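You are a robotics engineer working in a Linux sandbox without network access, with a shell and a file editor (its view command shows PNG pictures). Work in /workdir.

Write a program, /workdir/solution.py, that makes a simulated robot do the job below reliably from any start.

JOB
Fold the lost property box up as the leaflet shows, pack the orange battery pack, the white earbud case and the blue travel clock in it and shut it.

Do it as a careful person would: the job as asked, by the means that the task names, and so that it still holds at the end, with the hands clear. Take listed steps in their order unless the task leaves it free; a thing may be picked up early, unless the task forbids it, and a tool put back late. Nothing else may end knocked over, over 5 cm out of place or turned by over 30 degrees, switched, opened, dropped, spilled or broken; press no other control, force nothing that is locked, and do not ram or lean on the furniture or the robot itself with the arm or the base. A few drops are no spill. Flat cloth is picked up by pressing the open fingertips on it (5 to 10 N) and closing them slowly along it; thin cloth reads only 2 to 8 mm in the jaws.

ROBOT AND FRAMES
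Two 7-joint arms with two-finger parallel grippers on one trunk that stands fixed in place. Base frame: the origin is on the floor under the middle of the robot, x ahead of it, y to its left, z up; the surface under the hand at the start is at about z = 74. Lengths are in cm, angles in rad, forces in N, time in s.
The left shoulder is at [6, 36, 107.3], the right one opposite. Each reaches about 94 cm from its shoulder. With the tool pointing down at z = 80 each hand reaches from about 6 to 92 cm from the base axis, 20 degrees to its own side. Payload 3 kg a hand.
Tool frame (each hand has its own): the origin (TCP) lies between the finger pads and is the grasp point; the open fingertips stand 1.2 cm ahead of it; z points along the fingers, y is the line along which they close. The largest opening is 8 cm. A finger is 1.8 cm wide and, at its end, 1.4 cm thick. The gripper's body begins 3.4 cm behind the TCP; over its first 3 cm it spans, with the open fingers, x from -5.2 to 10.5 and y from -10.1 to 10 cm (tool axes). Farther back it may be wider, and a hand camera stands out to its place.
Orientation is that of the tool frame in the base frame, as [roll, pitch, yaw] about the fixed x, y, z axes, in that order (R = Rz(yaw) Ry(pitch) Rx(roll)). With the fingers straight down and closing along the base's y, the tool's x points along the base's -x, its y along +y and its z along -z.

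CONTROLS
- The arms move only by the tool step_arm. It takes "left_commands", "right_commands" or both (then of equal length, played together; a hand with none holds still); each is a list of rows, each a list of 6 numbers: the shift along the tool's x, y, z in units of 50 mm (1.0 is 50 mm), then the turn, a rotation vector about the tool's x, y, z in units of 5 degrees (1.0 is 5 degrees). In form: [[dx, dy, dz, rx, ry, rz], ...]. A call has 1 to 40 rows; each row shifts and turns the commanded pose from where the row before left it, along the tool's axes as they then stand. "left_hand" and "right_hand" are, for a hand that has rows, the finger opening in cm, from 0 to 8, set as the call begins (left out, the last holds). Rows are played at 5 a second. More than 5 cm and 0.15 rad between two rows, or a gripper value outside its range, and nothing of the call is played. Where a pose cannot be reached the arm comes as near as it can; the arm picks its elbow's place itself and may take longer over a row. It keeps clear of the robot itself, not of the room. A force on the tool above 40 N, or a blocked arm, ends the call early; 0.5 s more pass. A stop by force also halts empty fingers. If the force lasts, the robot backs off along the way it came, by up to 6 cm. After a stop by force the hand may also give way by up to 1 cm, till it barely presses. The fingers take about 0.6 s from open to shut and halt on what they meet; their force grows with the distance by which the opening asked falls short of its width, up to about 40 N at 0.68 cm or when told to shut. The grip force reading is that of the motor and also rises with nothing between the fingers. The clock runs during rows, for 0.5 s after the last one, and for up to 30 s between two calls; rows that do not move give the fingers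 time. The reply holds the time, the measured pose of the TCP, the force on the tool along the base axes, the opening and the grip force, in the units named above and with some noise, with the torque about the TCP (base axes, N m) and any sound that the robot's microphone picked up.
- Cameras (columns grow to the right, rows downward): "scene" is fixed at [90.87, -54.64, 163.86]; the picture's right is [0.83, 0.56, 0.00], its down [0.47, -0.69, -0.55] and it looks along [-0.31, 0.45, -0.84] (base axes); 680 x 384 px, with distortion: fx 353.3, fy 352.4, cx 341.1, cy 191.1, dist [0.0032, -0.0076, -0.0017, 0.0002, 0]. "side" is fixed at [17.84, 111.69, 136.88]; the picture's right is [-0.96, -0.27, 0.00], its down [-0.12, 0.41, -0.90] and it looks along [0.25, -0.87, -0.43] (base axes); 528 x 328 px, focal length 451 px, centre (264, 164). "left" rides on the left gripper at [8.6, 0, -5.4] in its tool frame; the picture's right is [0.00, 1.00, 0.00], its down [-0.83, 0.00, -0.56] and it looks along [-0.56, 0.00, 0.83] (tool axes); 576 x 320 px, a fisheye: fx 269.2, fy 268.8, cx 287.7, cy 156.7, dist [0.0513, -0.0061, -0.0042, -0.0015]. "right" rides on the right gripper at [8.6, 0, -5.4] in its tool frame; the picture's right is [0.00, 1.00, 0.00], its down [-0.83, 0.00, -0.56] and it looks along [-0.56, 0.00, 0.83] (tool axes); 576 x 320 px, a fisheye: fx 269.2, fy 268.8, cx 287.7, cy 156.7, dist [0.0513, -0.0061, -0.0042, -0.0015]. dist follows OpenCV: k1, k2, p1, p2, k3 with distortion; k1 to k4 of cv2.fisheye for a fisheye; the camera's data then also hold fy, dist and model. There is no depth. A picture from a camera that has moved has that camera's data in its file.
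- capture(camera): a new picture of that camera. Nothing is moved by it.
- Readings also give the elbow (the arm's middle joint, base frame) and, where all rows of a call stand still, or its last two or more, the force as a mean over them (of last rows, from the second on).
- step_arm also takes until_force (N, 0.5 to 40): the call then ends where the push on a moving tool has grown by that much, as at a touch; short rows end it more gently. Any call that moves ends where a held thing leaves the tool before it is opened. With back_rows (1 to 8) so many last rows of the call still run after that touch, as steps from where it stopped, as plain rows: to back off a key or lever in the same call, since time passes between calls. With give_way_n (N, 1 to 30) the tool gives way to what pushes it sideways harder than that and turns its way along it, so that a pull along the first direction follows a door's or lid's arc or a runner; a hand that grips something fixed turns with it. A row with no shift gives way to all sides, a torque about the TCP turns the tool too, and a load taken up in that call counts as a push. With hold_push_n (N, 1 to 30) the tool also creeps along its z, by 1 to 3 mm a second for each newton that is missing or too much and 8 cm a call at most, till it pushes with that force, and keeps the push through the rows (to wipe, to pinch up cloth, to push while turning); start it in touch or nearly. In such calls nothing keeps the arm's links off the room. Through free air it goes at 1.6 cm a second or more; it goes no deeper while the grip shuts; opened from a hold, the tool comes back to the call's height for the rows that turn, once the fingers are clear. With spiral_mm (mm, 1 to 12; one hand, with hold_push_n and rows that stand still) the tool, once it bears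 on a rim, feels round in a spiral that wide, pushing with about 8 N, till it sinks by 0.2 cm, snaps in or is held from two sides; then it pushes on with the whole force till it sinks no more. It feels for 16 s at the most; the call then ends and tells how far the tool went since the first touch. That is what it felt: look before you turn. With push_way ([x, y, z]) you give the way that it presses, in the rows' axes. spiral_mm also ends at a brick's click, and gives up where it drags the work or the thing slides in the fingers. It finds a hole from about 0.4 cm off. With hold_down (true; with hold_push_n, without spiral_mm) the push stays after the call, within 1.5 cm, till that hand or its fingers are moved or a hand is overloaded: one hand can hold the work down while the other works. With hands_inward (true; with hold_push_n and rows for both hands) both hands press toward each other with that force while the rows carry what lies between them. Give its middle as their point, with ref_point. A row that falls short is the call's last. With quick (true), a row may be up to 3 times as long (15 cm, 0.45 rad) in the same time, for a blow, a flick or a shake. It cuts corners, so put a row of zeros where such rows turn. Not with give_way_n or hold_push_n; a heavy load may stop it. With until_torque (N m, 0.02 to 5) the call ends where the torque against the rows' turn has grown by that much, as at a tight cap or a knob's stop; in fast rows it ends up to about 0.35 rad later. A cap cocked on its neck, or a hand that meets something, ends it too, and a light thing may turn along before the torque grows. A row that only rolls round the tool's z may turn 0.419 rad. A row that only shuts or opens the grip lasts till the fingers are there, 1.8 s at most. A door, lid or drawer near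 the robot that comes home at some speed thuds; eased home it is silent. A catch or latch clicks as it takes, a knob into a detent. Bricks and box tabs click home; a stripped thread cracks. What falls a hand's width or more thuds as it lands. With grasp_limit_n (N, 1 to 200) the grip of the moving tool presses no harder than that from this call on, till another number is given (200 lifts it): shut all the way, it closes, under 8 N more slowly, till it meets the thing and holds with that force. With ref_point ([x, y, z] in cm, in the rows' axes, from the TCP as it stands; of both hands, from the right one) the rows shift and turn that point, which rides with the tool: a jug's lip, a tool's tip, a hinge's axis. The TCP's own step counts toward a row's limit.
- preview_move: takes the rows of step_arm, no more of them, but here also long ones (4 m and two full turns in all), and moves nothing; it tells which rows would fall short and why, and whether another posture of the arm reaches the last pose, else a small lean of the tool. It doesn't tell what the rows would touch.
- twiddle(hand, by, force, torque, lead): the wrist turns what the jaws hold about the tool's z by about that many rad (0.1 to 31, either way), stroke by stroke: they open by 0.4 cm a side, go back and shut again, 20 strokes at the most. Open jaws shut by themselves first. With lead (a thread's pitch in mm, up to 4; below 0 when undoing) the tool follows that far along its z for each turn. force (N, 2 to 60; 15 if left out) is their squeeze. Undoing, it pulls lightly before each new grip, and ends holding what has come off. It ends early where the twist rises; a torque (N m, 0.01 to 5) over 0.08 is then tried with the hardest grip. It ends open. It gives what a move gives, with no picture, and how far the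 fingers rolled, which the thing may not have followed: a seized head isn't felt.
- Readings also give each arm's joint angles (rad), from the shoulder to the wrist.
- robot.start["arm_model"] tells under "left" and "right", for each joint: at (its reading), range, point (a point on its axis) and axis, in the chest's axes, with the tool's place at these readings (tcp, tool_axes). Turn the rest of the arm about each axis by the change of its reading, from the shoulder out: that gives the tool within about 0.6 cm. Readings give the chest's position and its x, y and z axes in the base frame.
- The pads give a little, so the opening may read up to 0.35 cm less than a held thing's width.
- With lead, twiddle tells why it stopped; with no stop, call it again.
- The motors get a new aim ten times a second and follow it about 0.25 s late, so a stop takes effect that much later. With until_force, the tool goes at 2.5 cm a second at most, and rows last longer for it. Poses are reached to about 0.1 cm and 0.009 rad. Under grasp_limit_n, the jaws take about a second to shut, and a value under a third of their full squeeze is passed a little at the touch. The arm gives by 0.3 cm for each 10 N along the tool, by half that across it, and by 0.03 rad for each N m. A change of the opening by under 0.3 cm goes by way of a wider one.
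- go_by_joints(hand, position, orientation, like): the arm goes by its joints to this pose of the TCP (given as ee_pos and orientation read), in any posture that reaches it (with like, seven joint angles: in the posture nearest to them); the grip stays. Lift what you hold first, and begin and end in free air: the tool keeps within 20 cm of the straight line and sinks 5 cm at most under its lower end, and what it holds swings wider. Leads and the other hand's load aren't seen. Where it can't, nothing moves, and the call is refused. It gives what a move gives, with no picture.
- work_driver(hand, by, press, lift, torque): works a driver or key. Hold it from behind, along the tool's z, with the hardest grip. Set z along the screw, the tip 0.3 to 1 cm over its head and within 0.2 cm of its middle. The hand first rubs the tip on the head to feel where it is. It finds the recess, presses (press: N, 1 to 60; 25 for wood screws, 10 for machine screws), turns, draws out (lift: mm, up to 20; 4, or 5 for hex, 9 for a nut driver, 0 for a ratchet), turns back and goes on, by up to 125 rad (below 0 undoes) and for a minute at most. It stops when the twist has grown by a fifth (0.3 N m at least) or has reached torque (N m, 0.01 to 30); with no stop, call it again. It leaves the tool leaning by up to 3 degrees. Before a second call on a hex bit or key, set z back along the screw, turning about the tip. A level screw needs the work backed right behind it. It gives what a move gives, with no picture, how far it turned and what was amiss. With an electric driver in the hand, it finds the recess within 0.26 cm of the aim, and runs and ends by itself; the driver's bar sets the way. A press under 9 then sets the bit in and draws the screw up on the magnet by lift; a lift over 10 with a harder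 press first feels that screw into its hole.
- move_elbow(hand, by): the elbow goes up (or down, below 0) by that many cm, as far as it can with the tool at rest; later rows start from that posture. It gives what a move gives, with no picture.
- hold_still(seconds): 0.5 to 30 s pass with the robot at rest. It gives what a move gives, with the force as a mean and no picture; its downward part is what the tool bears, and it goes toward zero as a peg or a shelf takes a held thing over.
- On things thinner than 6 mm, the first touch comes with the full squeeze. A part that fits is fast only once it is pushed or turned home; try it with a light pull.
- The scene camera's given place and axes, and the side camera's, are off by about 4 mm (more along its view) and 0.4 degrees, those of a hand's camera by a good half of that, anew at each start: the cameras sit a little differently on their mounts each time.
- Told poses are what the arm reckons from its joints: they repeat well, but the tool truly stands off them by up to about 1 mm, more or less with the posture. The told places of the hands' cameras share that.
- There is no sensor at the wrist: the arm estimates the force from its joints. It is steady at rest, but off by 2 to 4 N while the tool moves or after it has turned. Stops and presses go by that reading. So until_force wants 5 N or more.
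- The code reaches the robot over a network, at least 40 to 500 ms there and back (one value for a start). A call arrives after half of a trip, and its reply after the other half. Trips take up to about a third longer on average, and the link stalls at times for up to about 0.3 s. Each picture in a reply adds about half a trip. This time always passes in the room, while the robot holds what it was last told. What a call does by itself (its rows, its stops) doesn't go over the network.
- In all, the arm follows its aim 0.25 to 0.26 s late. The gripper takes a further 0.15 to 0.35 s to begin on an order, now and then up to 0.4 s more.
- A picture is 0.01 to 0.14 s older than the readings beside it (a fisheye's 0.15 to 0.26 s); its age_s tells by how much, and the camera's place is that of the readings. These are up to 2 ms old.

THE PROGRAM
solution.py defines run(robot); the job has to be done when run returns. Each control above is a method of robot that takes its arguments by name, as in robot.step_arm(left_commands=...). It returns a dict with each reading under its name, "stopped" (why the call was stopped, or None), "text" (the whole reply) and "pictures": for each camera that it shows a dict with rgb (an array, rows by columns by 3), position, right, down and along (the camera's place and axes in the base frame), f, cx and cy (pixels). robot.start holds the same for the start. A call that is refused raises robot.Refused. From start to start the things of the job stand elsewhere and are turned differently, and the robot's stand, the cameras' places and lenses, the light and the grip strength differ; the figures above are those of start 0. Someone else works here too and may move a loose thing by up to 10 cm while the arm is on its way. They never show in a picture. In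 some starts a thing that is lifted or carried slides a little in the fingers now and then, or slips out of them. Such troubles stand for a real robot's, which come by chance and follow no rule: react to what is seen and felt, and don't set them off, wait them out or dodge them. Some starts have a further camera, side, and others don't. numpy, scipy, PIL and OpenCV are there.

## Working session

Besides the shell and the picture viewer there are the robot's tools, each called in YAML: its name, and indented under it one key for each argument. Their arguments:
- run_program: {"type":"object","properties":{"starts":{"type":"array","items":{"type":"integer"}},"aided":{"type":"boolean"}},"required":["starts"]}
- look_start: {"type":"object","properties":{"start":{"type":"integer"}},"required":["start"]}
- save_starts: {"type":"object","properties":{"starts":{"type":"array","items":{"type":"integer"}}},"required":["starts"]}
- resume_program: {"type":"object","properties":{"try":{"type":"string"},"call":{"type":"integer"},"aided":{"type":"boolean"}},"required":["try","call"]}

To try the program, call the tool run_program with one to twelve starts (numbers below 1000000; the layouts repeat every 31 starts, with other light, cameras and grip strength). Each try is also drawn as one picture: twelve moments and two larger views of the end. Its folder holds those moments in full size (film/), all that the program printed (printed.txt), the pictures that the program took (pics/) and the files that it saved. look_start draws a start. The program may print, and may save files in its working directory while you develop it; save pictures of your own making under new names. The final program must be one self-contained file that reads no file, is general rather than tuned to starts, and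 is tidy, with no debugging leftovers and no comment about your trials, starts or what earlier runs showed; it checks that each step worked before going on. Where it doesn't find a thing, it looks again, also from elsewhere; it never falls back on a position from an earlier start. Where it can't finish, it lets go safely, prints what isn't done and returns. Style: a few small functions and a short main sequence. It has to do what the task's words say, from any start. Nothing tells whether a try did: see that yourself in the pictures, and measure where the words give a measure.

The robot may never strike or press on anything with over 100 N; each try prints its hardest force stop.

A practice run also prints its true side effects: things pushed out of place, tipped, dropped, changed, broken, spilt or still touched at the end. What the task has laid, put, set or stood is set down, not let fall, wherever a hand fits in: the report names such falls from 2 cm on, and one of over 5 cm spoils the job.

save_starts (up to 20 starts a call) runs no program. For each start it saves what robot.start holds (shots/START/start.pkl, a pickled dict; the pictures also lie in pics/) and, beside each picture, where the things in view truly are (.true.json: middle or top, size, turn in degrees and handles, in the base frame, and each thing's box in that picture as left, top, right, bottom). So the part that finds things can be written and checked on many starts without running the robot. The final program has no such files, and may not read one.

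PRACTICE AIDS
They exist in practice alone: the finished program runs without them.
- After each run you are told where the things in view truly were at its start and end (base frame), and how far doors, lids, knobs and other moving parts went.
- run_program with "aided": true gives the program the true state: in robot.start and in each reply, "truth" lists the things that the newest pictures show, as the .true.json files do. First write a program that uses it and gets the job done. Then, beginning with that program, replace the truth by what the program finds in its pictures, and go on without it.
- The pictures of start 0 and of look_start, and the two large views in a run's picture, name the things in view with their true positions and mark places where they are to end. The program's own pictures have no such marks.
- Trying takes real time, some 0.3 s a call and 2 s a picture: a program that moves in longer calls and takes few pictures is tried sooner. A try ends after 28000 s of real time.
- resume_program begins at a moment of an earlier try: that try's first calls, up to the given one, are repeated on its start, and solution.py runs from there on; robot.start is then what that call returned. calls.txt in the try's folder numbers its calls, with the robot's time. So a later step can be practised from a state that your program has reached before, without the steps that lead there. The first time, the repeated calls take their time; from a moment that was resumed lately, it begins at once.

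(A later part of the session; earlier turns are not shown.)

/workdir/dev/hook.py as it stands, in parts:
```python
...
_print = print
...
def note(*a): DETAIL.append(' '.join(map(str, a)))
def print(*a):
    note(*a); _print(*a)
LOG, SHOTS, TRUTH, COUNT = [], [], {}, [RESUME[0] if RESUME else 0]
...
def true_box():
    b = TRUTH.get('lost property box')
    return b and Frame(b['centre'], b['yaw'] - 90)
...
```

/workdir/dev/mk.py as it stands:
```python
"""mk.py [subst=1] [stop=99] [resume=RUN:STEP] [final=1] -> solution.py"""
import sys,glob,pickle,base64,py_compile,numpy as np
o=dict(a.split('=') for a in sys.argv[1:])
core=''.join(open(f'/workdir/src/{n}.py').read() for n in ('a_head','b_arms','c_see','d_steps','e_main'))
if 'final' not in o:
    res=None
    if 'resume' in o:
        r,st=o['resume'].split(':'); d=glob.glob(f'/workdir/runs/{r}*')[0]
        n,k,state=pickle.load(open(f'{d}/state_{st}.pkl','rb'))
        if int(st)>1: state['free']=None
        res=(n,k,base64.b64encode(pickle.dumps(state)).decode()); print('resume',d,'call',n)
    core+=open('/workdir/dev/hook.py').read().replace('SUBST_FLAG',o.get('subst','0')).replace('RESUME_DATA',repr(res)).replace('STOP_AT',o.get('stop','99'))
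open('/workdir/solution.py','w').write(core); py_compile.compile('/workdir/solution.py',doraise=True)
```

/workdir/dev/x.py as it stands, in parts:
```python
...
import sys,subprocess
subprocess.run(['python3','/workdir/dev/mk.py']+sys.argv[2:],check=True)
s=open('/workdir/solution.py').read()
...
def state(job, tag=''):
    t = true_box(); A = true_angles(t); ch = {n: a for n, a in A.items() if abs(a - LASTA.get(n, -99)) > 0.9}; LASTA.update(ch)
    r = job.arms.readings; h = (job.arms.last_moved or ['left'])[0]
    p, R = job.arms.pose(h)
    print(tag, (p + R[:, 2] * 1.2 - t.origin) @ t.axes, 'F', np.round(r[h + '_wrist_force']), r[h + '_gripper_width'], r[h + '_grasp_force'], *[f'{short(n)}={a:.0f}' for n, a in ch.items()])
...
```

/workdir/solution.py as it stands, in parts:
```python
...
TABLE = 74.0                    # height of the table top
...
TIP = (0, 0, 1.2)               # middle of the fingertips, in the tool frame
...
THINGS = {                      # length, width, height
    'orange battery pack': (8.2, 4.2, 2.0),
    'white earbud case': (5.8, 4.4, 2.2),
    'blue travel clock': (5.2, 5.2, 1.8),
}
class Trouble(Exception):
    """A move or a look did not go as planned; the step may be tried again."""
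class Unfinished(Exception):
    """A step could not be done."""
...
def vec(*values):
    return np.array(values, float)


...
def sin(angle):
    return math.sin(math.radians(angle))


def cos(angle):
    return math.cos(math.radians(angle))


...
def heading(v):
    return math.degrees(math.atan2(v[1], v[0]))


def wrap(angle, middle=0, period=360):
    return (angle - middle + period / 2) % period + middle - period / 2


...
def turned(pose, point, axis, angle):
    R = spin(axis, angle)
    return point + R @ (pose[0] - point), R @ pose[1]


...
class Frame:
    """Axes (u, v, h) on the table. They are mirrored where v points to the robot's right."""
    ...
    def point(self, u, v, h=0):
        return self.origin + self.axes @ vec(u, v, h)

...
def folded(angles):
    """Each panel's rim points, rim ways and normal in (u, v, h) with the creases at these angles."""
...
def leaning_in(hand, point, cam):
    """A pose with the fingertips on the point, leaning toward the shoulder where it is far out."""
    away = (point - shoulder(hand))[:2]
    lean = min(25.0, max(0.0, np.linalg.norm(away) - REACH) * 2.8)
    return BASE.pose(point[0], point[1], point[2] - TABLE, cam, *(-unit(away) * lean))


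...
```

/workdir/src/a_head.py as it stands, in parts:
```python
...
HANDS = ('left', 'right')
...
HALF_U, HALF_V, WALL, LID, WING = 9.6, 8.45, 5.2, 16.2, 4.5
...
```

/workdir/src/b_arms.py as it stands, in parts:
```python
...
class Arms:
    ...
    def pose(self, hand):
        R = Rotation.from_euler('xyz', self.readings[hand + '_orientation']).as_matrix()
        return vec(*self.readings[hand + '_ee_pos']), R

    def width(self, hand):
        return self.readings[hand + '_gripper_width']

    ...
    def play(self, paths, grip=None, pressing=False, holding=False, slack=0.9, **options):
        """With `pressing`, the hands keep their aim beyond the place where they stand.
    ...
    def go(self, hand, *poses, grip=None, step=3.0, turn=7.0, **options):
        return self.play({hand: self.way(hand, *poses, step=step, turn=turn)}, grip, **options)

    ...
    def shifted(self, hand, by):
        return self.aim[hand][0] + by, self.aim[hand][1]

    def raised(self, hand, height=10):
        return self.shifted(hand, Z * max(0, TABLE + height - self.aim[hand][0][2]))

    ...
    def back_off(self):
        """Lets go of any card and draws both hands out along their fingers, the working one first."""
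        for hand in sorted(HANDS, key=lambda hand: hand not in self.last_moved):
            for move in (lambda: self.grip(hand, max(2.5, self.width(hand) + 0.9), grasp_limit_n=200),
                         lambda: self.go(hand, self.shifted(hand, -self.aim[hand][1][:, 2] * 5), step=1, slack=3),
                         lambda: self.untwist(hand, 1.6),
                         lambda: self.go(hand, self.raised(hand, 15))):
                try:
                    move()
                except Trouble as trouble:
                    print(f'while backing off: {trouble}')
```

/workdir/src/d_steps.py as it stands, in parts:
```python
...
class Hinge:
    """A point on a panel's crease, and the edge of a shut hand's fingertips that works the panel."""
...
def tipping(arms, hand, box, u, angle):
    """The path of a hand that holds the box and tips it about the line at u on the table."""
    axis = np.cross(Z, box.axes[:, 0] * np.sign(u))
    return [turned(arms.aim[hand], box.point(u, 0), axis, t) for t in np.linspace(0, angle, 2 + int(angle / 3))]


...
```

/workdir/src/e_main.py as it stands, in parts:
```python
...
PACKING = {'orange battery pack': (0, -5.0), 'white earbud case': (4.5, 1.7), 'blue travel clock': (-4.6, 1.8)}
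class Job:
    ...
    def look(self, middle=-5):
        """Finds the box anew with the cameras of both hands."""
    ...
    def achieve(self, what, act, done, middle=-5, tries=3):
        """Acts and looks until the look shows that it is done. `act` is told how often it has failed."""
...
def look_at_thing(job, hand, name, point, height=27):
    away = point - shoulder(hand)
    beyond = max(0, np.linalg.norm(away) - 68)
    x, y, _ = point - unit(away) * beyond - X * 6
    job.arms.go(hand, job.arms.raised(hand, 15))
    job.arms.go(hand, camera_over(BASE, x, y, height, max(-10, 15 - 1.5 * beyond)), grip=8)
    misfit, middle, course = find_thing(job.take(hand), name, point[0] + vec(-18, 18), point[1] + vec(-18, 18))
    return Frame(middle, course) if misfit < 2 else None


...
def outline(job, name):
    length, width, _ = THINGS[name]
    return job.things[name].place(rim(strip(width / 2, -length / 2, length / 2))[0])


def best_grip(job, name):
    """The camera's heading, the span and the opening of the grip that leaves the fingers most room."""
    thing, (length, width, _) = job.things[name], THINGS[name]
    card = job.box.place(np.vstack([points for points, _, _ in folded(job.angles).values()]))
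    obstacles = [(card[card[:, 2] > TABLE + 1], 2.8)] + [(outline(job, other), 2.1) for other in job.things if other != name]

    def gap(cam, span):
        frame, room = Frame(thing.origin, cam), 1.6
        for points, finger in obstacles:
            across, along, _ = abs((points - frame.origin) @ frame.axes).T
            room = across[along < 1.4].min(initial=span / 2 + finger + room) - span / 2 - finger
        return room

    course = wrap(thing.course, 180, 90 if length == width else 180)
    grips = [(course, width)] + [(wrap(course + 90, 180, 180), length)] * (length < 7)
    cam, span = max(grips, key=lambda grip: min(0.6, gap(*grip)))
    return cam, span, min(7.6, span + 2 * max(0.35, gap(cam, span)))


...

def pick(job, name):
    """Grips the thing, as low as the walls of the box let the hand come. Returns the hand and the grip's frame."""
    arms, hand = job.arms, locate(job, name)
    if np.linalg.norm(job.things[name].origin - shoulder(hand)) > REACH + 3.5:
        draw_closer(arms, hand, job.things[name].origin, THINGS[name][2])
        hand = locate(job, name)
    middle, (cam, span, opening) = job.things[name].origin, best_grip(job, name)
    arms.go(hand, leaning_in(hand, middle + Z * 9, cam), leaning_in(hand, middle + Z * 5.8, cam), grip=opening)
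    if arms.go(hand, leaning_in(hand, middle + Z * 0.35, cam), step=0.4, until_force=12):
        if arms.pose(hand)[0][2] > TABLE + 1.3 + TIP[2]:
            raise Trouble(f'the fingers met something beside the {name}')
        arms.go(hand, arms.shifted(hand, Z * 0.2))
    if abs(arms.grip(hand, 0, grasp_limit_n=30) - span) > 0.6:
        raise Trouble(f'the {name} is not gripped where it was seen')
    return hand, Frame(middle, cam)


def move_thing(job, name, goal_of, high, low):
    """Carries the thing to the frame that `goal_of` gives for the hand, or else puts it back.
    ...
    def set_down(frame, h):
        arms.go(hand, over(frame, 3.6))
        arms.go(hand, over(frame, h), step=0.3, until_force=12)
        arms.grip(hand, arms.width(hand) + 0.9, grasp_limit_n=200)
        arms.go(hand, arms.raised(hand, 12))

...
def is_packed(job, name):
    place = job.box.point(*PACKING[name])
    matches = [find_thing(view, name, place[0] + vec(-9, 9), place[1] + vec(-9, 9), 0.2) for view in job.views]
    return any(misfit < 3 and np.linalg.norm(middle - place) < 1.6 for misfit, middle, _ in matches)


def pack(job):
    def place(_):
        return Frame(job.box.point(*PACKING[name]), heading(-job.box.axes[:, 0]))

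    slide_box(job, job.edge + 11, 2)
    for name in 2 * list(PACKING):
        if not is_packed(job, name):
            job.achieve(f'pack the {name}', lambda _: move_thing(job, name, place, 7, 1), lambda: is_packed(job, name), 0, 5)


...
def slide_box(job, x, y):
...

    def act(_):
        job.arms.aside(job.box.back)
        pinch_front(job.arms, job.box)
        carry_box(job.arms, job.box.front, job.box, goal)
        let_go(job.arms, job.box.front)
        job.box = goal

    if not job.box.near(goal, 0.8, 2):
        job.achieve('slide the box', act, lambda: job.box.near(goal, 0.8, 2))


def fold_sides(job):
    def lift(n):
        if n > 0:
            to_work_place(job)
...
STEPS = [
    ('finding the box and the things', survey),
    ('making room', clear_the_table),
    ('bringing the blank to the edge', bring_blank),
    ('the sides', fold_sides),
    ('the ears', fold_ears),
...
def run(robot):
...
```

```bash
cd /workdir; python3 - <<'E'
import cv2,numpy as np
d='runs/062_start157/pics/'
names=['314_left','316_right','334_left','336_right']
ims=[]
for n in names:
    im=cv2.imread(d+n+'.png'); cv2.putText(im,n,(5,15),0,0.5,(0,255,255),1); ims.append(im)
cv2.imwrite('tmp/a.png',np.vstack([np.hstack(ims[i:i+2]) for i in range(0,4,2)]))
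E
cat > tmp/e40.py <<'E'
def body(job):
    arms=job.arms; box=job.box
    r=arms.readings
    for h in HANDS:
        p,R=arms.pose(h); print(h,(p+R[:,2]*1.2-box.origin)@box.axes,r[h+'_wrist_force'],r[h+'_gripper_width'],r[h+'_joint angles'],r[h+'_elbow'])
    print(box.origin,box.course)
    up=tipping(arms,box.front,box,-HALF_U,18)
    for q in up:
        arms.play({box.front:[q]}); state(job,'tip'); print(arms.readings[box.front+'_joint angles'])
E
python3 dev/x.py tmp/e40.py
```

```text
(no output)
```

View /workdir/tmp/a.png

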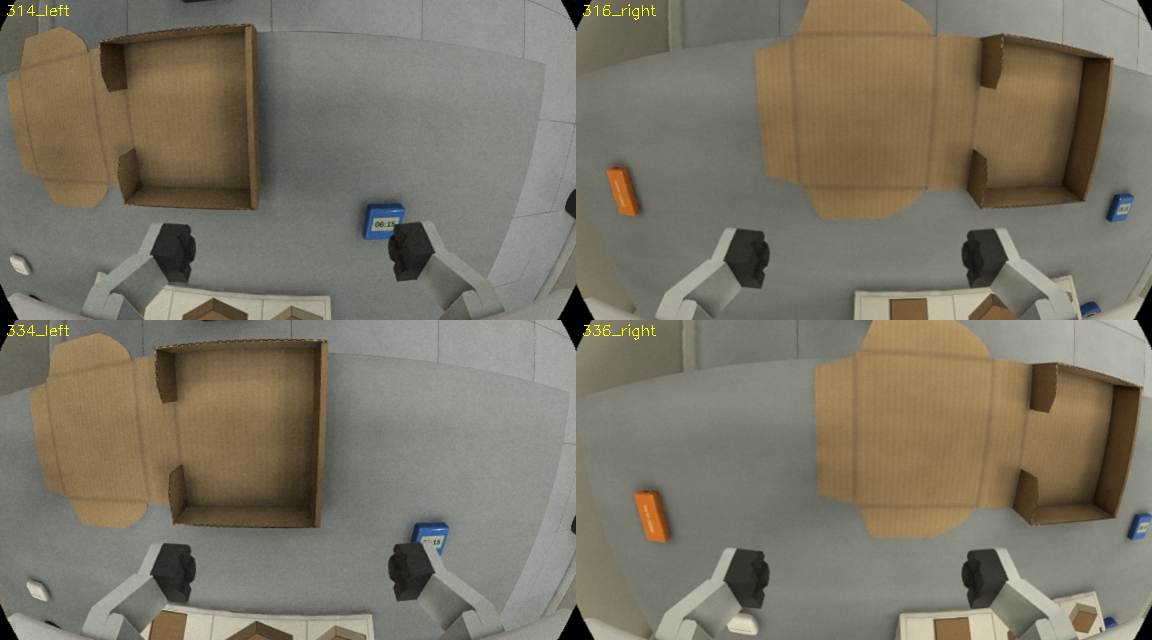

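```bash
cd /workdir; cat > tmp/e40.py <<'E'
def body(job):
    arms=job.arms; box=job.box
    def show(tag):
        r=arms.readings; t=true_box()
        print(tag,TRUTH['lost property box']['centre'],*[f"{h[0]}{((arms.pose(h)[0]+arms.pose(h)[1][:,2]*1.2-box.origin)@box.axes)} F{np.round(r[h+'_wrist_force'])} w{r[h+'_gripper_width']}" for h in HANDS], np.round(r['left_joint angles'],2))
    show('start')
    up=tipping(arms,box.front,box,-HALF_U,18)
    hinge, length = Hinge(box, 6, -HALF_V, 270, 270), 25.95
    arms.play({box.front:up}); show('up')
    arms.go(box.back, hinge.pose(length - 1.2, 2.6, 28)); show('under')
    try:
        arms.play({box.front:up[::-1]})
    finally: show('down')
E
python3 dev/x.py tmp/e40.py
```

```text
(no output)
```

resume_program:
  try: "062_start157"
  call: 276
  aided: true

```text
start 157: the program ran to its end; ended at 590 s after 4 calls; force stops 1, the hardest at 43 N; side effects: parcel front is still touched; parcel inner is still touched; picture: runs/063_start157/film.png
truly, at the start (base frame, cm): lost property box middle [64.1, 16.0, 74.1], turned 162.0 degrees; orange battery pack middle [56.6, -33.9, 75.0], turned -115.0 degrees; lost property box inside top [64.1, 15.9, 74.2], turned 162.0 degrees; white earbud case middle [85.7, -32.1, 75.1], turned -90.0 degrees; blue travel clock middle [69.1, 43.4, 74.9], turned 88.0 degrees; lost property box front wall middle [67.5, 26.5, 74.1], turned to -0.0 degrees (shut 90.0, open 0.0); lost property box right front ear middle [55.9, 30.3, 74.1], turned to -0.0 degrees (shut 90.0, open 0.0); lost property box right side middle [52.5, 19.7, 74.1], turned to 0.0 degrees (shut 90.0, open 0.0); lost property box left lid wing middle [68.2, -8.6, 74.1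], turned to 0.0 degrees (shut 90.0, open 0.0); lost property box wall top middle [68.3, 29.2, 74.1], turned to -0.0 degrees (shut 90.0, open 0.0); lost property box lid flap middle [54.4, -14.6, 74.1], turned to 0.0 degrees (shut 90.0, open 0.0); lost property box inner wall middle [69.2, 31.9, 74.1], turned to -0.0 degrees (shut 90.0, open 0.0); lost property box lid middle [57.5, -4.8, 74.1], turned to 0.0 degrees (shut 90.0, open 0.0); lost property box back wall middle [60.8, 5.4, 74.1], turned to -0.0 degrees (shut 90.0, open 0.0); lost property box right back ear middle [49.2, 9.2, 74.1], turned to 0.0 degrees (shut 90.0, open 0.0); lost property box left front ear middle [79.1, 22.9, 74.1], turned to -0.0 degrees (shut 90.0, open 0.0)
truly, at the end (base frame, cm): lost property box middle [54.2, 18.3, 74.1], turned 180.0 degrees; orange battery pack middle [65.1, -43.1, 75.0], turned 179.0 degrees; lost property box inside top [54.2, 18.2, 74.2], turned 180.0 degrees; white earbud case middle [85.7, -32.1, 75.1], turned -90.0 degrees; blue travel clock middle [69.1, 43.4, 74.9], turned 88.0 degrees; lost property box wall top middle [54.2, 26.5, 79.3], turned to 95.3 degrees (shut 90.0, open 0.0); lost property box front wall middle [54.2, 26.8, 76.7], turned to 89.9 degrees (shut 90.0, open 0.0); lost property box inner wall middle [54.2, 26.3, 76.7], turned to 85.2 degrees (shut 90.0, open 0.0); lost property box left front ear middle [60.9, 26.5, 76.7], turned to 89.6 degrees (shut 90.0, open 0.0); lost property box lid flap middle [53.9, -13.8, 74.1], turned to 0.3 degrees (shut 90.0, open 0.0); lost property box right front ear middle [47.6, 26.6, 76.7], turned to 89.6 degrees (shut 90.0, open 0.0); lost property box left side middle [63.8, 18.2, 76.7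], turned to 90.1 degrees (shut 90.0, open 0.0); lost property box right side middle [44.6, 18.4, 76.7], turned to 89.8 degrees (shut 90.0, open 0.0); lost property box left lid wing middle [65.3, -3.9, 74.1], turned to 1.1 degrees (shut 90.0, open 0.0); lost property box lid middle [54.0, -3.5, 74.1], turned to 0.0 degrees (shut 90.0, open 0.0); lost property box left back ear middle [60.9, 10.1, 76.7], turned to 90.9 degrees (shut 90.0, open 0.0)
truly, parts that move: lost property box front wall turns from 90 (shut) to 0 (open) degrees: -0 at the start, -0 to 90.6 on the way, 89.9 at the end; lost property box right front ear turns from 90 (shut) to 0 (open) degrees: -0 at the start, -36.3 to 142.3 on the way, 89.6 at the end; lost property box right side turns from 90 (shut) to 0 (open) degrees: 0 at the start, 0 to 153.5 on the way, 89.8 at the end; lost property box left lid wing turns from 90 (shut) to 0 (open) degrees: 0 at the start, 0 to 4.9 on the way, 1.1 at the end; lost property box wall top turns from 90 (shut) to 0 (open) degrees: -0 at the start, -0 to 99.3 on the way, 95.3 at the end; lost property box lid flap turns from 90 (shut) to 0 (open) degrees: 0 at the start, 0 to 0.3 on the way, 0.3 at the end; lost property box inner wall turns from 90 (shut) to 0 (open) degrees: -0 at the start, -0 to 98.9 on the way, 85.2 at the end; lost property box lid turns from 90 (shut) to 0 (open) degrees: 0 at the start, -0.3 to 4.6 on the way, 0 at the end
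start [54.5, 18.4, 74.1] l[-0.06  8.2   2.92] F[-1.  1. -2.] w0.63 r[  5.78 -38.22   2.2 ] F[ 0.  0. -2.] w0.0 [ 0.61  0.46 -0.35  2.38  0.45  0.36 -0.14]
up [52.9, 18.6, 74.6] l[-1.37  8.14  5.75] F[ 0.  1. -2.] w0.83 r[  5.79 -38.21   2.2 ] F[ 1.  0. -3.] w0.0 [ 0.48  0.36 -0.13  2.59  0.58 -0.12 -0.23]
under [52.8, 18.5, 74.5] l[-1.36  8.18  5.74] F[-1.  0. -0.] w0.55 r[  6.05 -33.98   2.15] F[ 1.  1. -3.] w0.0 [ 0.48  0.36 -0.13  2.59  0.58 -0.12 -0.23]
  !![3] body: stopped in row 8 (left hand): the force on the tool passed its limit at 43 N (the readings are from after the stop); the commanded pose is now the mea
down [54.2, 18.3, 74.1] l[0.04 8.12 4.69] F[-3.  0.  5.] w0.55 r[  6.   -34.05   2.18] F[ 1.  0. -3.] w0.0 [ 0.67  0.42 -0.41  2.41  0.46  0.34 -0.14]
FAILED stopped in row 8 (left hand): the force on the tool passed its limit at 43 N (the readings are from after the stop); the commanded pose is now the measured one
```

```bash
cd /workdir; cp -r src src_bak_v2; python3 - <<'E'
p='src/b_arms.py'; s=open(p).read()
s=s.replace("""            for move in (lambda: self.grip(hand, max(2.5, self.width(hand) + 0.9), grasp_limit_n=200),
""","""            opening = max(2.5, self.width(hand) + 0.9) if self.width(hand) > 0.04 else 0
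            for move in (lambda: self.grip(hand, opening, grasp_limit_n=200),
""")
open(p,'w').write(s)
p='src/e_main.py'; s=open(p).read()
s=s.replace("""    return Frame(middle, course) if misfit < 2 else None
""","""    where_left = misfit < 7 and name in job.things and np.linalg.norm(middle - job.things[name].origin) < 8
    return Frame(middle, course) if misfit < 2 or where_left else None
""")
s=s.replace('''def best_grip(job, name):
    """The camera's heading, the span and the opening of the grip that leaves the fingers most room."""
    thing, (length, width, _) = job.things[name], THINGS[name]
    card = job.box.place(np.vstack([points for points, _, _ in folded(job.angles).values()]))
    obstacles = [(card[card[:, 2] > TABLE + 1], 2.8)] + [(outline(job, other), 2.1) for other in job.things if other != name]

    def gap(cam, span):
        frame, room = Frame(thing.origin, cam), 1.6
        for points, finger in obstacles:
''','''def obstacles(job, name):
    """Points of the box's walls and of the other things, each with the room that a finger needs beside them."""
    card = job.box.place(np.vstack([points for points, _, _ in folded(job.angles).values()]))
    return [(card[card[:, 2] > TABLE + 1], 2.8)] + [(outline(job, other), 2.1) for other in job.things if other != name]


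def clearance(job, name, shift=0):
    """How far the thing would be from all obstacles and the table's edge after that shift."""
    thing, (length, width, _) = job.things[name], THINGS[name]
    middle, points = thing.origin + shift, np.vstack([points for points, _ in obstacles(job, name)])
    across, along, _ = abs((points - middle) @ thing.axes).T
    return min(np.maximum(across - width / 2, along - length / 2).min(), middle[0] - job.edge)


def best_grip(job, name):
    """The camera's heading, the span and the gap beside the fingers of the grip that leaves them most room."""
    thing, (length, width, _) = job.things[name], THINGS[name]

    def gap(cam, span):
        frame, room = Frame(thing.origin, cam), 1.6
        for points, finger in obstacles(job, name):
''')
s=s.replace("""    return cam, span, min(7.6, span + 2 * max(0.35, gap(cam, span)))
""","""    return cam, span, gap(cam, span)
""")
s=s.replace('''def pick(job, name):
''','''def draw_clear(job, hand, name):
    """Draws the thing into the open under a fingertip, which also lays it flat if it leans on a wall."""
    arms, middle = job.arms, job.things[name].origin
    ways = [vec(cos(angle), sin(angle), 0) for angle in range(0, 360, 15)]
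    way = max(ways, key=lambda way: sum(clearance(job, name, way * length) for length in (1, 2, 3, 4)))
    cam = wrap(heading(way), 180, 180)
    arms.go(hand, leaning_in(hand, middle + Z * 11, cam), leaning_in(hand, middle + Z * 8, cam), grip=0)
    if arms.go(hand, leaning_in(hand, middle + Z * 1.2, cam), step=0.3, until_force=6):
        arms.go(hand, arms.shifted(hand, way * 4), step=0.25, slack=6, hold_push_n=6)
    arms.go(hand, arms.raised(hand, 12))


def pick(job, name):
''')
s=s.replace("""    middle, (cam, span, opening) = job.things[name].origin, best_grip(job, name)
""","""    middle, (cam, span, gap) = job.things[name].origin, best_grip(job, name)
    if gap < 0 or clearance(job, name) < 0.5:
        draw_clear(job, hand, name)
        raise Trouble(f'the {name} had to be drawn clear first')
    opening = min(7.6, span + 2 * max(0.35, gap))
""")
s=s.replace("""        arms.go(hand, over(frame, 3.6))
        arms.go(hand, over(frame, h), step=0.3, until_force=12)
""","""        arms.go(hand, over(frame, 3.6), holding=True)
        arms.go(hand, over(frame, h), step=0.3, holding=True, until_force=12)
""")
s=s.replace('''    slide_box(job, job.edge + 11, 2)
    for name in 2 * list(PACKING):
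        if not is_packed(job, name):
            job.achieve(f'pack the {name}', lambda _: move_thing(job, name, place, 7, 1), lambda: is_packed(job, name), 0, 5)
''','''    def act(_):
        laid[name] = False
        move_thing(job, name, place, 7, 1)
        laid[name] = True

    def done():
        return laid.get(name) and is_packed(job, name)

    laid = {}
    slide_box(job, job.edge + 11, 2)
    for name in 2 * list(PACKING):
        if not done():
            job.achieve(f'pack the {name}', act, done, 0, 8)
''')
open(p,'w').write(s)
E
cat > dev/drop.py <<'E'

# ======================= drop rig =======================
import random
DROPS = DROP_SPEC
def thing_truth(job, name):
    t = TRUTH.get(name); b = true_box() or job.box
    return t and f"{(vec(*t['centre']) - b.origin) @ b.axes} yaw={wrap(t['yaw'] - b.course, 0, 180):.0f}"
_find = find_thing
LASTFIT = [0]
def hfind(*a):
    r = _find(*a); LASTFIT[0] = r[0]; return r
find_thing = hfind
_clear = draw_clear
def hclear(job, hand, name):
    a = thing_truth(job, name); b0 = true_box()
    note(f'    drag: misfit {LASTFIT[0]:.1f} clear {clearance(job, name):.1f} gap {best_grip(job, name)[2]:.1f} from {a}')
    _clear(job, hand, name)
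    note(f'      to {thing_truth(job, name)} box moved {(true_box().origin - b0.origin) @ b0.axes}')
draw_clear = hclear
def drop_pack(job):
    rng = random.Random(int(job.box.origin[0] * 1000))
    def place(_):
        return Frame(job.box.point(*PACKING[name]), heading(-job.box.axes[:, 0]))
    def act(n):
        laid[name] = False; tries[0] = n + 1
        move_thing(job, name, place, 7, 1)
        laid[name] = True
    def done():
        return laid.get(name) and is_packed(job, name)
    laid, tries, arms = {}, [0], job.arms
    for name in PACKING:
        spots = DROPS[name[0]] if isinstance(DROPS, dict) else None
        for k in range(len(spots) if spots is not None else DROPS):
            slide_box(job, job.edge + 11, 2)
            zone = rng.choice(['flap', 'ears', 'front'])
            u, v = spots[k] if spots else (rng.uniform(-1, 6), rng.uniform(*{'flap': (-34.5, -28), 'ears': (-11.5, -4.5), 'front': (5, 11.5)}[zone]))
            for _ in range(4):
                try:
                    hand, held = pick(job, name); break
                except Trouble as e:
                    note('  (rig)', e); arms.back_off(); job.look(0)
            else: raise Unfinished('rig pick')
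            grip, goal = arms.aim[hand], Frame(job.box.point(u, v), heading(-job.box.axes[:, 0]) + rng.uniform(-8, 8))
            def over(frame, h):
                p, R = turned(grip, held.origin, Z, wrap(frame.course - held.course))
                return vec(*(p + frame.origin - held.origin)[:2], TABLE + TIP[2] + h), R
            arms.go(hand, over(held, 7), over(goal, 7), step=2)
            arms.grip(hand, 7.5)
            job.things[name] = Frame(arms.pose(hand)[0], job.things[name].course + goal.course - held.course)
            arms.back_off(); job.look(0)
            head = f'DROP {name[:5]} at ({u:.1f},{v:.1f}) call {COUNT[0]} -> {thing_truth(job, name)}'
            note(head)
            try:
                job.achieve(f'pack the {name}', act, done, 0, 8)
            except Unfinished:
                _print(head, 'FAILED'); raise
            note(f'  OK in {tries[0]} tries: {thing_truth(job, name)}'); RESULT.append(tries[0])
        if not done(): job.achieve(f'pack the {name}', act, done, 0, 8)
    for name in PACKING:
        if not done(): job.achieve(f'pack the {name}', act, done, 0, 8)
RESULT = []
STEPS[8] = ('packing', drop_pack)
_print0 = print
def print(*a):
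    text = ' '.join(map(str, a))
    (note if text.startswith(('pack the', '  !!')) else _print0)(text if not text.startswith(('The box', 'Stopped')) else f'{text} {RESULT}')
E
cat > dev/mkdrop.py <<'E'
"""mkdrop.py SPEC [mk args]: hook build whose packing step drops the things on the walls"""
import sys,subprocess,py_compile
subprocess.run(['python3','/workdir/dev/mk.py']+sys.argv[2:],check=True)
open('/workdir/solution.py','a').write(open('/workdir/dev/drop.py').read().replace('DROP_SPEC',sys.argv[1]))
py_compile.compile('/workdir/solution.py',doraise=True)
E
python3 dev/mkdrop.py 3
```

```text
(no output)
```

run_program:
  starts: [156,136,127,142,150]
  aided: true

```text
start 156: the program ran to its end; ended at 1351 s after 725 calls; force stops 1, the hardest at 42 N; side effects: lost bank was dropped, not set down; orange battery pack was let fall 5 cm into its place; picture: runs/064_start156/film.png
truly, at the start (base frame, cm): lost property box middle [68.5, 1.4, 74.1], turned 172.0 degrees; orange battery pack middle [60.3, -35.3, 75.1], turned 73.0 degrees; lost property box inside top [68.5, 1.3, 74.2], turned 172.0 degrees; white earbud case middle [75.1, -40.8, 75.1], turned 144.0 degrees; blue travel clock middle [61.1, 40.8, 74.9], turned 138.0 degrees; lost property box right lid wing middle [54.2, -19.0, 74.1], turned to 0.0 degrees (shut 90.0, open 0.0); lost property box lid flap middle [64.0, -30.4, 74.1], turned to -0.0 degrees (shut 90.0, open 0.0); lost property box lid middle [65.5, -20.2, 74.1], turned to -0.0 degrees (shut 90.0, open 0.0); lost property box right back ear middle [54.9, -7.8, 74.1], turned to 0.0 degrees (shut 90.0, open 0.0); lost property box right front ear middle [58.0, 14.1, 74.1], turned to 0.0 degrees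 (shut 90.0, open 0.0); lost property box right side middle [56.4, 3.1, 74.1], turned to 0.0 degrees (shut 90.0, open 0.0); lost property box back wall middle [67.0, -9.6, 74.1], turned to -0.0 degrees (shut 90.0, open 0.0); lost property box left lid wing middle [76.6, -22.1, 74.1], turned to 0.0 degrees (shut 90.0, open 0.0); lost property box front wall middle [70.1, 12.4, 74.1], turned to -0.0 degrees (shut 90.0, open 0.0); lost property box wall top middle [70.5, 15.2, 74.1], turned to -0.0 degrees (shut 90.0, open 0.0); lost property box inner wall middle [70.9, 17.9, 74.1], turned to -0.0 degrees (shut 90.0, open 0.0)
truly, at the end (base frame, cm): lost property box middle [61.2, 2.0, 74.1], turned 180.0 degrees; orange battery pack middle [63.1, 3.8, 76.3], turned 0.0 degrees; lost property box inside top [61.2, 1.9, 74.2], turned 180.0 degrees; white earbud case middle [80.4, -36.5, 75.1], turned 162.0 degrees; blue travel clock middle [61.1, 40.8, 74.9], turned 138.0 degrees; lost property box wall top middle [61.3, 10.3, 79.3], turned to 86.5 degrees (shut 90.0, open 0.0); lost property box front wall middle [61.3, 10.5, 76.7], turned to 89.5 degrees (shut 90.0, open 0.0); lost property box left lid wing middle [70.3, -20.0, 76.8], turned to 93.8 degrees (shut 90.0, open 0.0); lost property box inner wall middle [61.3, 10.0, 76.8], turned to 92.7 degrees (shut 90.0, open 0.0); lost property box left back ear middle [68.2, -7.0, 76.7], turned to 73.4 degrees (shut 90.0, open 0.0); lost property box left front ear middle [68.0, 10.2, 76.7], turned to 89.6 degrees (shut 90.0, open 0.0); lost property box lid middle [61.1, -19.7, 74.7], turned to 3.2 degrees (shut 90.0, open 0.0); lost property box right lid wing middle [52.0, -19.9, 76.8], turned to 92.0 degrees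 (shut 90.0, open 0.0); lost property box right front ear middle [54.6, 10.3, 76.7], turned to 89.6 degrees (shut 90.0, open 0.0); lost property box right back ear middle [54.4, -6.2, 76.7], turned to 89.6 degrees (shut 90.0, open 0.0); lost property box lid flap middle [61.1, -28.5, 77.3], turned to 68.0 degrees (shut 90.0, open 0.0)
truly, parts that move: lost property box right lid wing turns from 90 (shut) to 0 (open) degrees: 0 at the start, 0 to 157.2 on the way, 92 at the end; lost property box lid flap turns from 90 (shut) to 0 (open) degrees: -0 at the start, -1.5 to 119.3 on the way, 68 at the end; lost property box lid turns from 90 (shut) to 0 (open) degrees: -0 at the start, -1.3 to 25 on the way, 3.2 at the end; lost property box right back ear turns from 90 (shut) to 0 (open) degrees: 0 at the start, -54.3 to 158.4 on the way, 89.6 at the end; lost property box right front ear turns from 90 (shut) to 0 (open) degrees: 0 at the start, -50.8 to 139.9 on the way, 89.6 at the end; lost property box right side turns from 90 (shut) to 0 (open) degrees: 0 at the start, 0 to 156.3 on the way, 89.1 at the end; lost property box back wall turns from 90 (shut) to 0 (open) degrees: -0 at the start, -0.5 to 71.7 on the way, 0.7 at the end; lost property box left lid wing turns from 90 (shut) to 0 (open) degrees: 0 at the start, -0.1 to 160.6 on the way, 93.8 at the end
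moving the white earbud case aside: stopped in row 11 (right hand): the held thing left the tool; the commanded pose is now the measured one
raise the back wall: stopped in row 8 (left hand): the force on the tool passed its limit at 42 N (the readings are from after the stop); the commanded pose is now the measured one
DROP orang at (2.6,7.9) call 548 -> [3.  5.7 2.3] yaw=-87 FAILED
Stopped: could not pack the orange battery pack. Not done: packing, shutting the lid. [3]

start 136: the program ran to its end; ended at 1185 s after 617 calls; force stops 0; side effects: lost bank was dropped, not set down; orange battery pack was let fall 5 cm into its place; picture: runs/064_start136/film.png
truly, at the start (base frame, cm): lost property box middle [60.2, 5.1, 74.1], turned 10.0 degrees; orange battery pack middle [58.3, -29.6, 75.0], turned -75.0 degrees; lost property box inside top [60.2, 5.2, 74.2], turned 10.0 degrees; white earbud case middle [80.3, -44.8, 75.1], turned -130.0 degrees; blue travel clock middle [66.7, 45.9, 74.9], turned -138.0 degrees; lost property box left back ear middle [46.3, 13.9, 74.1], turned to 0.0 degrees (shut 90.0, open 0.0); lost property box back wall middle [58.3, 16.0, 74.1], turned to -0.0 degrees (shut 90.0, open 0.0); lost property box left lid wing middle [45.3, 25.0, 74.1], turned to 0.0 degrees (shut 90.0, open 0.0); lost property box lid middle [56.5, 26.5, 74.1], turned to 0.0 degrees (shut 90.0, open 0.0); lost property box inner wall middle [63.0, -11.4, 74.1], turned to -0.0 degrees (shut 90.0, open 0.0); lost property box left side middle [48.1, 3.0, 74.1], turned to 0.0 degrees (shut 90.0, open 0.0); lost property box lid flap middle [54.8, 36.7, 74.1], turned to 0.0 degrees (shut 90.0, open 0.0); lost property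 box right lid wing middle [67.6, 28.8, 74.1], turned to 0.0 degrees (shut 90.0, open 0.0); lost property box wall top middle [62.5, -8.7, 74.1], turned to -0.0 degrees (shut 90.0, open 0.0); lost property box right back ear middle [70.3, 17.9, 74.1], turned to 0.0 degrees (shut 90.0, open 0.0); lost property box front wall middle [62.0, -5.9, 74.1], turned to -0.0 degrees (shut 90.0, open 0.0)
truly, at the end (base frame, cm): lost property box middle [55.7, -1.4, 74.1], turned 1.0 degrees; orange battery pack middle [54.4, 23.4, 76.3], turned 0.0 degrees; lost property box inside top [55.7, -1.3, 74.2], turned 1.0 degrees; white earbud case middle [80.3, -44.8, 75.1], turned -130.0 degrees; blue travel clock middle [66.7, 45.9, 74.9], turned -138.0 degrees; lost property box wall top middle [55.8, -9.7, 79.3], turned to 84.9 degrees (shut 90.0, open 0.0); lost property box front wall middle [55.8, -9.9, 76.7], turned to 89.5 degrees (shut 90.0, open 0.0); lost property box inner wall middle [55.8, -9.4, 76.8], turned to 94.3 degrees (shut 90.0, open 0.0); lost property box right front ear middle [62.5, -9.6, 76.7], turned to 89.6 degrees (shut 90.0, open 0.0); lost property box right back ear middle [62.4, 6.8, 76.7], turned to 91.9 degrees (shut 90.0, open 0.0); lost property box right lid wing middle [64.5, 20.8, 76.2], turned to 94.4 degrees (shut 90.0, open 0.0); lost property box left front ear middle [49.1, -9.8, 76.7], turned to 89.6 degrees (shut 90.0, open 0.0); lost property box left back ear middle [48.7, 6.6, 76.7], turned to 90.6 degrees (shut 90.0, open 0.0); lost property box lid middle [55.4, 20.3, 74.1], turned to 0.0 degrees (shut 90.0, open 0.0); lost property box back wall middle [55.6, 9.6, 74.1], turned to -0.0 degrees (shut 90.0, open 0.0); lost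 property box left lid wing middle [46.2, 20.6, 76.2], turned to 92.0 degrees (shut 90.0, open 0.0)
truly, parts that move: lost property box left back ear turns from 90 (shut) to 0 (open) degrees: 0 at the start, -62.3 to 156.3 on the way, 90.6 at the end; lost property box back wall turns from 90 (shut) to 0 (open) degrees: -0 at the start, -1.9 to 77.5 on the way, -0 at the end; lost property box left lid wing turns from 90 (shut) to 0 (open) degrees: 0 at the start, 0 to 157.5 on the way, 92 at the end; lost property box lid turns from 90 (shut) to 0 (open) degrees: 0 at the start, -0.7 to 16.9 on the way, 0 at the end; lost property box inner wall turns from 90 (shut) to 0 (open) degrees: -0 at the start, -0 to 108.5 on the way, 94.3 at the end; lost property box left side turns from 90 (shut) to 0 (open) degrees: 0 at the start, 0 to 158.5 on the way, 89.1 at the end; lost property box lid flap turns from 90 (shut) to 0 (open) degrees: 0 at the start, -0.8 to 119.5 on the way, 56.8 at the end; lost property box right lid wing turns from 90 (shut) to 0 (open) degrees: 0 at the start, -0.1 to 161.1 on the way, 94.4 at the end
DROP orang at (0.6,-29.5) call 446 -> [  0.19 -28.2    2.3 ] yaw=89 FAILED
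Stopped: could not pack the orange battery pack. Not done: packing, shutting the lid. [2]

start 127: the program ran to its end; ended at 1324 s after 663 calls; force stops 0; side effects: lost buds was dropped, not set down; white earbud case was let fall 5 cm into its place; picture: runs/064_start127/film.png
truly, at the start (base frame, cm): lost property box middle [58.8, 19.8, 74.1], turned -174.0 degrees; orange battery pack middle [68.2, -28.0, 75.0], turned 176.0 degrees; lost property box inside top [58.8, 19.7, 74.2], turned -174.0 degrees; white earbud case middle [47.7, -23.9, 75.1], turned 11.0 degrees; blue travel clock middle [64.1, 47.9, 74.9], turned -63.0 degrees; lost property box lid flap middle [62.4, -12.0, 74.1], turned to 0.0 degrees (shut 90.0, open 0.0); lost property box inner wall middle [57.0, 36.4, 74.1], turned to -0.0 degrees (shut 90.0, open 0.0); lost property box right lid wing middle [50.0, -3.4, 74.1], turned to 0.0 degrees (shut 90.0, open 0.0); lost property box wall top middle [57.3, 33.6, 74.1], turned to -0.0 degrees (shut 90.0, open 0.0); lost property box front wall middle [57.6, 30.8, 74.1], turned to -0.0 degrees (shut 90.0, open 0.0); lost property box lid middle [61.2, -1.8, 74.1], turned to 0.0 degrees (shut 90.0, open 0.0); lost property box left front ear middle [69.7, 32.2, 74.1], turned to -0.0 degrees (shut 90.0, open 0.0); lost property box right front ear middle [45.5, 29.6, 74.1], turned to -0.0 degrees (shut 90.0, open 0.0); lost property box right back ear middle [47.9, 7.6, 74.1], turned to 0.0 degrees (shut 90.0, open 0.0); lost property box left side middle [71.0, 21.2, 74.1], turned to 0.0 degrees (shut 90.0, open 0.0); lost property box right side middle [46.7, 18.5, 74.1], turned to 0.0 degrees (shut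 90.0, open 0.0)
truly, at the end (base frame, cm): lost property box middle [45.7, 1.9, 74.1], turned 180.0 degrees; orange battery pack middle [45.9, -3.3, 75.2], turned 180.0 degrees; lost property box inside top [45.7, 1.8, 74.2], turned 180.0 degrees; white earbud case middle [45.6, -25.3, 76.4], turned 7.0 degrees; blue travel clock middle [64.1, 47.9, 74.9], turned -63.0 degrees; lost property box lid flap middle [45.7, -29.2, 75.9], turned to 55.0 degrees (shut 90.0, open 0.0); lost property box lid middle [45.7, -19.9, 74.1], turned to -0.8 degrees (shut 90.0, open 0.0); lost property box right lid wing middle [36.6, -20.3, 76.2], turned to 92.6 degrees (shut 90.0, open 0.0); lost property box left lid wing middle [54.8, -20.3, 76.2], turned to 93.8 degrees (shut 90.0, open 0.0); lost property box back wall middle [45.7, -9.2, 74.1], turned to 0.6 degrees (shut 90.0, open 0.0); lost property box right back ear middle [39.0, -6.2, 76.6], turned to 92.6 degrees (shut 90.0, open 0.0); lost property box left back ear middle [52.5, -6.2, 76.6], turned to 93.7 degrees (shut 90.0, open 0.0); lost property box right side middle [36.2, 1.9, 76.7], turned to 91.4 degrees (shut 90.0, open 0.0); lost property box left side middle [55.3, 1.9, 76.7], turned to 90.6 degrees (shut 90.0, open 0.0); lost property box wall top middle [45.8, 10.1, 79.3], turned to 84.8 degrees (shut 90.0, open 0.0); lost property box inner wall middle [45.8, 9.9, 76.8], turned to 94.4 degrees (shut 90.0, open 0.0)
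truly, parts that move: lost property box lid flap turns from 90 (shut) to 0 (open) degrees: 0 at the start, 0 to 119.8 on the way, 55 at the end; lost property box inner wall turns from 90 (shut) to 0 (open) degrees: -0 at the start, -0 to 107.5 on the way, 94.4 at the end; lost property box right lid wing turns from 90 (shut) to 0 (open) degrees: 0 at the start, 0 to 158.3 on the way, 92.6 at the end; lost property box wall top turns from 90 (shut) to 0 (open) degrees: -0 at the start, -0 to 99.3 on the way, 84.8 at the end; lost property box front wall turns from 90 (shut) to 0 (open) degrees: -0 at the start, -0 to 90.6 on the way, 90.5 at the end; lost property box lid turns from 90 (shut) to 0 (open) degrees: 0 at the start, -2.2 to 11.8 on the way, -0.8 at the end; lost property box left front ear turns from 90 (shut) to 0 (open) degrees: -0 at the start, -44.8 to 143.7 on the way, 90 at the end; lost property box right front ear turns from 90 (shut) to 0 (open) degrees: -0 at the start, -55.2 to 142.1 on the way, 90 at the end
moving the white earbud case aside: the white earbud case is not gripped where it was seen
Stopped: the left hand fell short by 1.3 cm. Not done: packing, shutting the lid. [3, 2, 1, 1]
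while backing off: the left hand fell short by 1.8 cm

start 142: the program ran to its end; ended at 1355 s after 700 calls; force stops 0; side effects: lost bank was dropped, not set down; orange battery pack was let fall 5 cm into its place; picture: runs/064_start142/film.png
truly, at the start (base frame, cm): lost property box middle [70.9, 0.7, 74.1], turned -169.0 degrees; orange battery pack middle [64.1, -36.9, 75.0], turned 108.0 degrees; lost property box inside top [70.9, 0.6, 74.2], turned -169.0 degrees; white earbud case middle [83.7, -44.3, 75.1], turned 118.0 degrees; blue travel clock middle [69.9, 36.9, 74.9], turned -164.0 degrees; lost property box right lid wing middle [64.2, -23.2, 74.1], turned to 0.0 degrees (shut 90.0, open 0.0); lost property box right back ear middle [61.1, -12.5, 74.1], turned to 0.0 degrees (shut 90.0, open 0.0); lost property box right front ear middle [56.7, 9.2, 74.1], turned to -0.0 degrees (shut 90.0, open 0.0); lost property box right side middle [58.9, -1.7, 74.1], turned to 0.0 degrees (shut 90.0, open 0.0); lost property box lid middle [75.2, -20.6, 74.1], turned to 0.0 degrees (shut 90.0, open 0.0); lost property box back wall middle [73.1, -10.1, 74.1], turned to -0.0 degrees (shut 90.0, open 0.0); lost property box wall top middle [68.1, 14.3, 74.1], turned to -0.0 degrees (shut 90.0, open 0.0); lost property box inner wall middle [67.5, 17.1, 74.1], turned to -0.0 degrees (shut 90.0, open 0.0); lost property box front wall middle [68.7, 11.6, 74.1], turned to -0.0 degrees (shut 90.0, open 0.0); lost property box lid flap middle [77.2, -30.7, 74.1], turned to 0.0 degrees (shut 90.0, open 0.0); lost property box left front ear middle [80.6, 14.1, 74.1], turned to -0.0 degrees (shut 90.0, open 0.0)
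truly, at the end (base frame, cm): lost property box middle [65.6, 2.3, 74.1], turned -180.0 degrees; orange battery pack middle [66.7, 5.1, 76.3], turned 173.0 degrees; lost property box inside top [65.6, 2.1, 74.2], turned -180.0 degrees; white earbud case middle [83.7, -44.3, 75.1], turned 118.0 degrees; blue travel clock middle [69.9, 36.9, 74.9], turned -164.0 degrees; lost property box wall top middle [65.6, 10.5, 79.3], turned to 85.8 degrees (shut 90.0, open 0.0); lost property box left lid wing middle [74.9, -19.6, 76.7], turned to 94.2 degrees (shut 90.0, open 0.0); lost property box front wall middle [65.6, 10.8, 76.7], turned to 89.5 degrees (shut 90.0, open 0.0); lost property box inner wall middle [65.6, 10.2, 76.8], turned to 93.3 degrees (shut 90.0, open 0.0); lost property box left back ear middle [72.7, -6.7, 76.7], turned to 74.0 degrees (shut 90.0, open 0.0); lost property box left front ear middle [72.3, 10.6, 76.7], turned to 89.6 degrees (shut 90.0, open 0.0); lost property box lid middle [65.8, -19.5, 74.6], turned to 3.9 degrees (shut 90.0, open 0.0); lost property box right lid wing middle [56.6, -19.8, 76.7], turned to 91.9 degrees (shut 90.0, open 0.0); lost property box right front ear middle [58.9, 10.5, 76.7], turned to 89.6 degrees (shut 90.0, open 0.0); lost property box lid flap middle [65.9, -28.3, 77.3], turned to 66.5 degrees (shut 90.0, open 0.0); lost property box right back ear middle [58.9, -5.9, 76.7], turned to 92.0 degrees (shut 90.0, open 0.0)
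truly, parts that move: lost property box right lid wing turns from 90 (shut) to 0 (open) degrees: 0 at the start, 0 to 157.4 on the way, 91.9 at the end; lost property box right back ear turns from 90 (shut) to 0 (open) degrees: 0 at the start, -36.5 to 158.4 on the way, 92 at the end; lost property box right front ear turns from 90 (shut) to 0 (open) degrees: -0 at the start, -27.6 to 140 on the way, 89.6 at the end; lost property box right side turns from 90 (shut) to 0 (open) degrees: 0 at the start, 0 to 151.9 on the way, 89.7 at the end; lost property box lid turns from 90 (shut) to 0 (open) degrees: 0 at the start, -0.6 to 21.8 on the way, 3.9 at the end; lost property box back wall turns from 90 (shut) to 0 (open) degrees: -0 at the start, -3.9 to 73.8 on the way, -0.1 at the end; lost property box wall top turns from 90 (shut) to 0 (open) degrees: -0 at the start, -0 to 99.4 on the way, 85.8 at the end; lost property box inner wall turns from 90 (shut) to 0 (open) degrees: -0 at the start, -0 to 107.2 on the way, 93.3 at the end
DROP orang at (3.8,6.2) call 528 -> [3.69 5.14 2.3 ] yaw=83 FAILED
Stopped: could not pack the orange battery pack. Not done: packing, shutting the lid. [3, 1]

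start 150: the program ran to its end; ended at 983 s after 387 calls; force stops 0; side effects: lost bank was dropped, not set down; orange battery pack was let fall 6 cm into its place; picture: runs/064_start150/film.png
truly, at the start (base frame, cm): lost property box middle [65.4, -13.2, 74.1], turned 22.0 degrees; orange battery pack middle [85.8, -37.2, 75.0], turned -130.0 degrees; lost property box inside top [65.4, -13.1, 74.2], turned 22.0 degrees; white earbud case middle [81.8, -48.7, 75.1], turned -31.0 degrees; blue travel clock middle [51.5, 25.2, 74.9], turned 57.0 degrees; lost property box left lid wing middle [46.5, 2.9, 74.1], turned to 0.0 degrees (shut 90.0, open 0.0); lost property box lid middle [57.1, 6.9, 74.1], turned to 0.0 degrees (shut 90.0, open 0.0); lost property box lid flap middle [53.2, 16.4, 74.1], turned to 0.0 degrees (shut 90.0, open 0.0); lost property box left back ear middle [50.0, -7.7, 74.1], turned to 0.0 degrees (shut 90.0, open 0.0); lost property box back wall middle [61.2, -3.0, 74.1], turned to -0.0 degrees (shut 90.0, open 0.0); lost property box right lid wing middle [67.4, 11.6, 74.1], turned to 0.0 degrees (shut 90.0, open 0.0); lost property box left side middle [54.1, -17.9, 74.1], turned to 0.0 degrees (shut 90.0, open 0.0); lost property box right back ear middle [72.5, 1.6, 74.1], turned to 0.0 degrees (shut 90.0, open 0.0); lost property box right side middle [76.7, -8.5, 74.1], turned to 0.0 degrees (shut 90.0, open 0.0); lost property box left front ear middle [58.4, -28.2, 74.1], turned to -0.0 degrees (shut 90.0, open 0.0); lost property box front wall middle [69.6, -23.4, 74.1], turned to -0.0 degrees (shut 90.0, open 0.0)
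truly, at the end (base frame, cm): lost property box middle [55.7, -1.9, 74.1], turned 0.0 degrees; orange battery pack middle [58.8, 20.1, 75.2], turned 176.0 degrees; lost property box inside top [55.7, -1.8, 74.2], turned 0.0 degrees; white earbud case middle [81.8, -48.7, 75.1], turned -31.0 degrees; blue travel clock middle [51.4, 42.9, 74.9], turned 90.0 degrees; lost property box right lid wing middle [65.1, 20.2, 76.2], turned to 86.5 degrees (shut 90.0, open 0.0); lost property box lid middle [55.7, 19.9, 74.1], turned to 0.1 degrees (shut 90.0, open 0.0); lost property box lid flap middle [55.7, 28.8, 76.1], turned to 68.2 degrees (shut 90.0, open 0.0); lost property box right back ear middle [62.6, 6.3, 76.7], turned to 91.2 degrees (shut 90.0, open 0.0); lost property box back wall middle [55.7, 9.2, 74.1], turned to -0.1 degrees (shut 90.0, open 0.0); lost property box left lid wing middle [46.6, 20.2, 76.2], turned to 92.2 degrees (shut 90.0, open 0.0); lost property box left back ear middle [48.9, 6.2, 76.7], turned to 92.0 degrees (shut 90.0, open 0.0); lost property box right side middle [65.3, -1.9, 76.7], turned to 90.0 degrees (shut 90.0, open 0.0); lost property box left side middle [46.2, -1.9, 76.7], turned to 90.2 degrees (shut 90.0, open 0.0); lost property box wall top middle [55.8, -10.2, 79.3], turned to 86.9 degrees (shut 90.0, open 0.0); lost property box right front ear middle [62.4, -10.2, 76.7], turned to 89.6 degrees (shut 90.0, open 0.0)
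truly, parts that move: lost property box left lid wing turns from 90 (shut) to 0 (open) degrees: 0 at the start, 0 to 156.8 on the way, 92.2 at the end; lost property box lid turns from 90 (shut) to 0 (open) degrees: 0 at the start, -0.8 to 17.4 on the way, 0.1 at the end; lost property box lid flap turns from 90 (shut) to 0 (open) degrees: 0 at the start, -0.9 to 119.4 on the way, 68.2 at the end; lost property box left back ear turns from 90 (shut) to 0 (open) degrees: 0 at the start, -61.6 to 158.3 on the way, 92 at the end; lost property box back wall turns from 90 (shut) to 0 (open) degrees: -0 at the start, -0.7 to 77.5 on the way, -0.1 at the end; lost property box right lid wing turns from 90 (shut) to 0 (open) degrees: 0 at the start, -0.1 to 158.8 on the way, 86.5 at the end; lost property box left side turns from 90 (shut) to 0 (open) degrees: 0 at the start, 0 to 158.2 on the way, 90.2 at the end; lost property box right back ear turns from 90 (shut) to 0 (open) degrees: 0 at the start, -41.2 to 158.4 on the way, 91.2 at the end
Stopped: the right hand fell short by 5.7 cm. Not done: packing, shutting the lid. []
```

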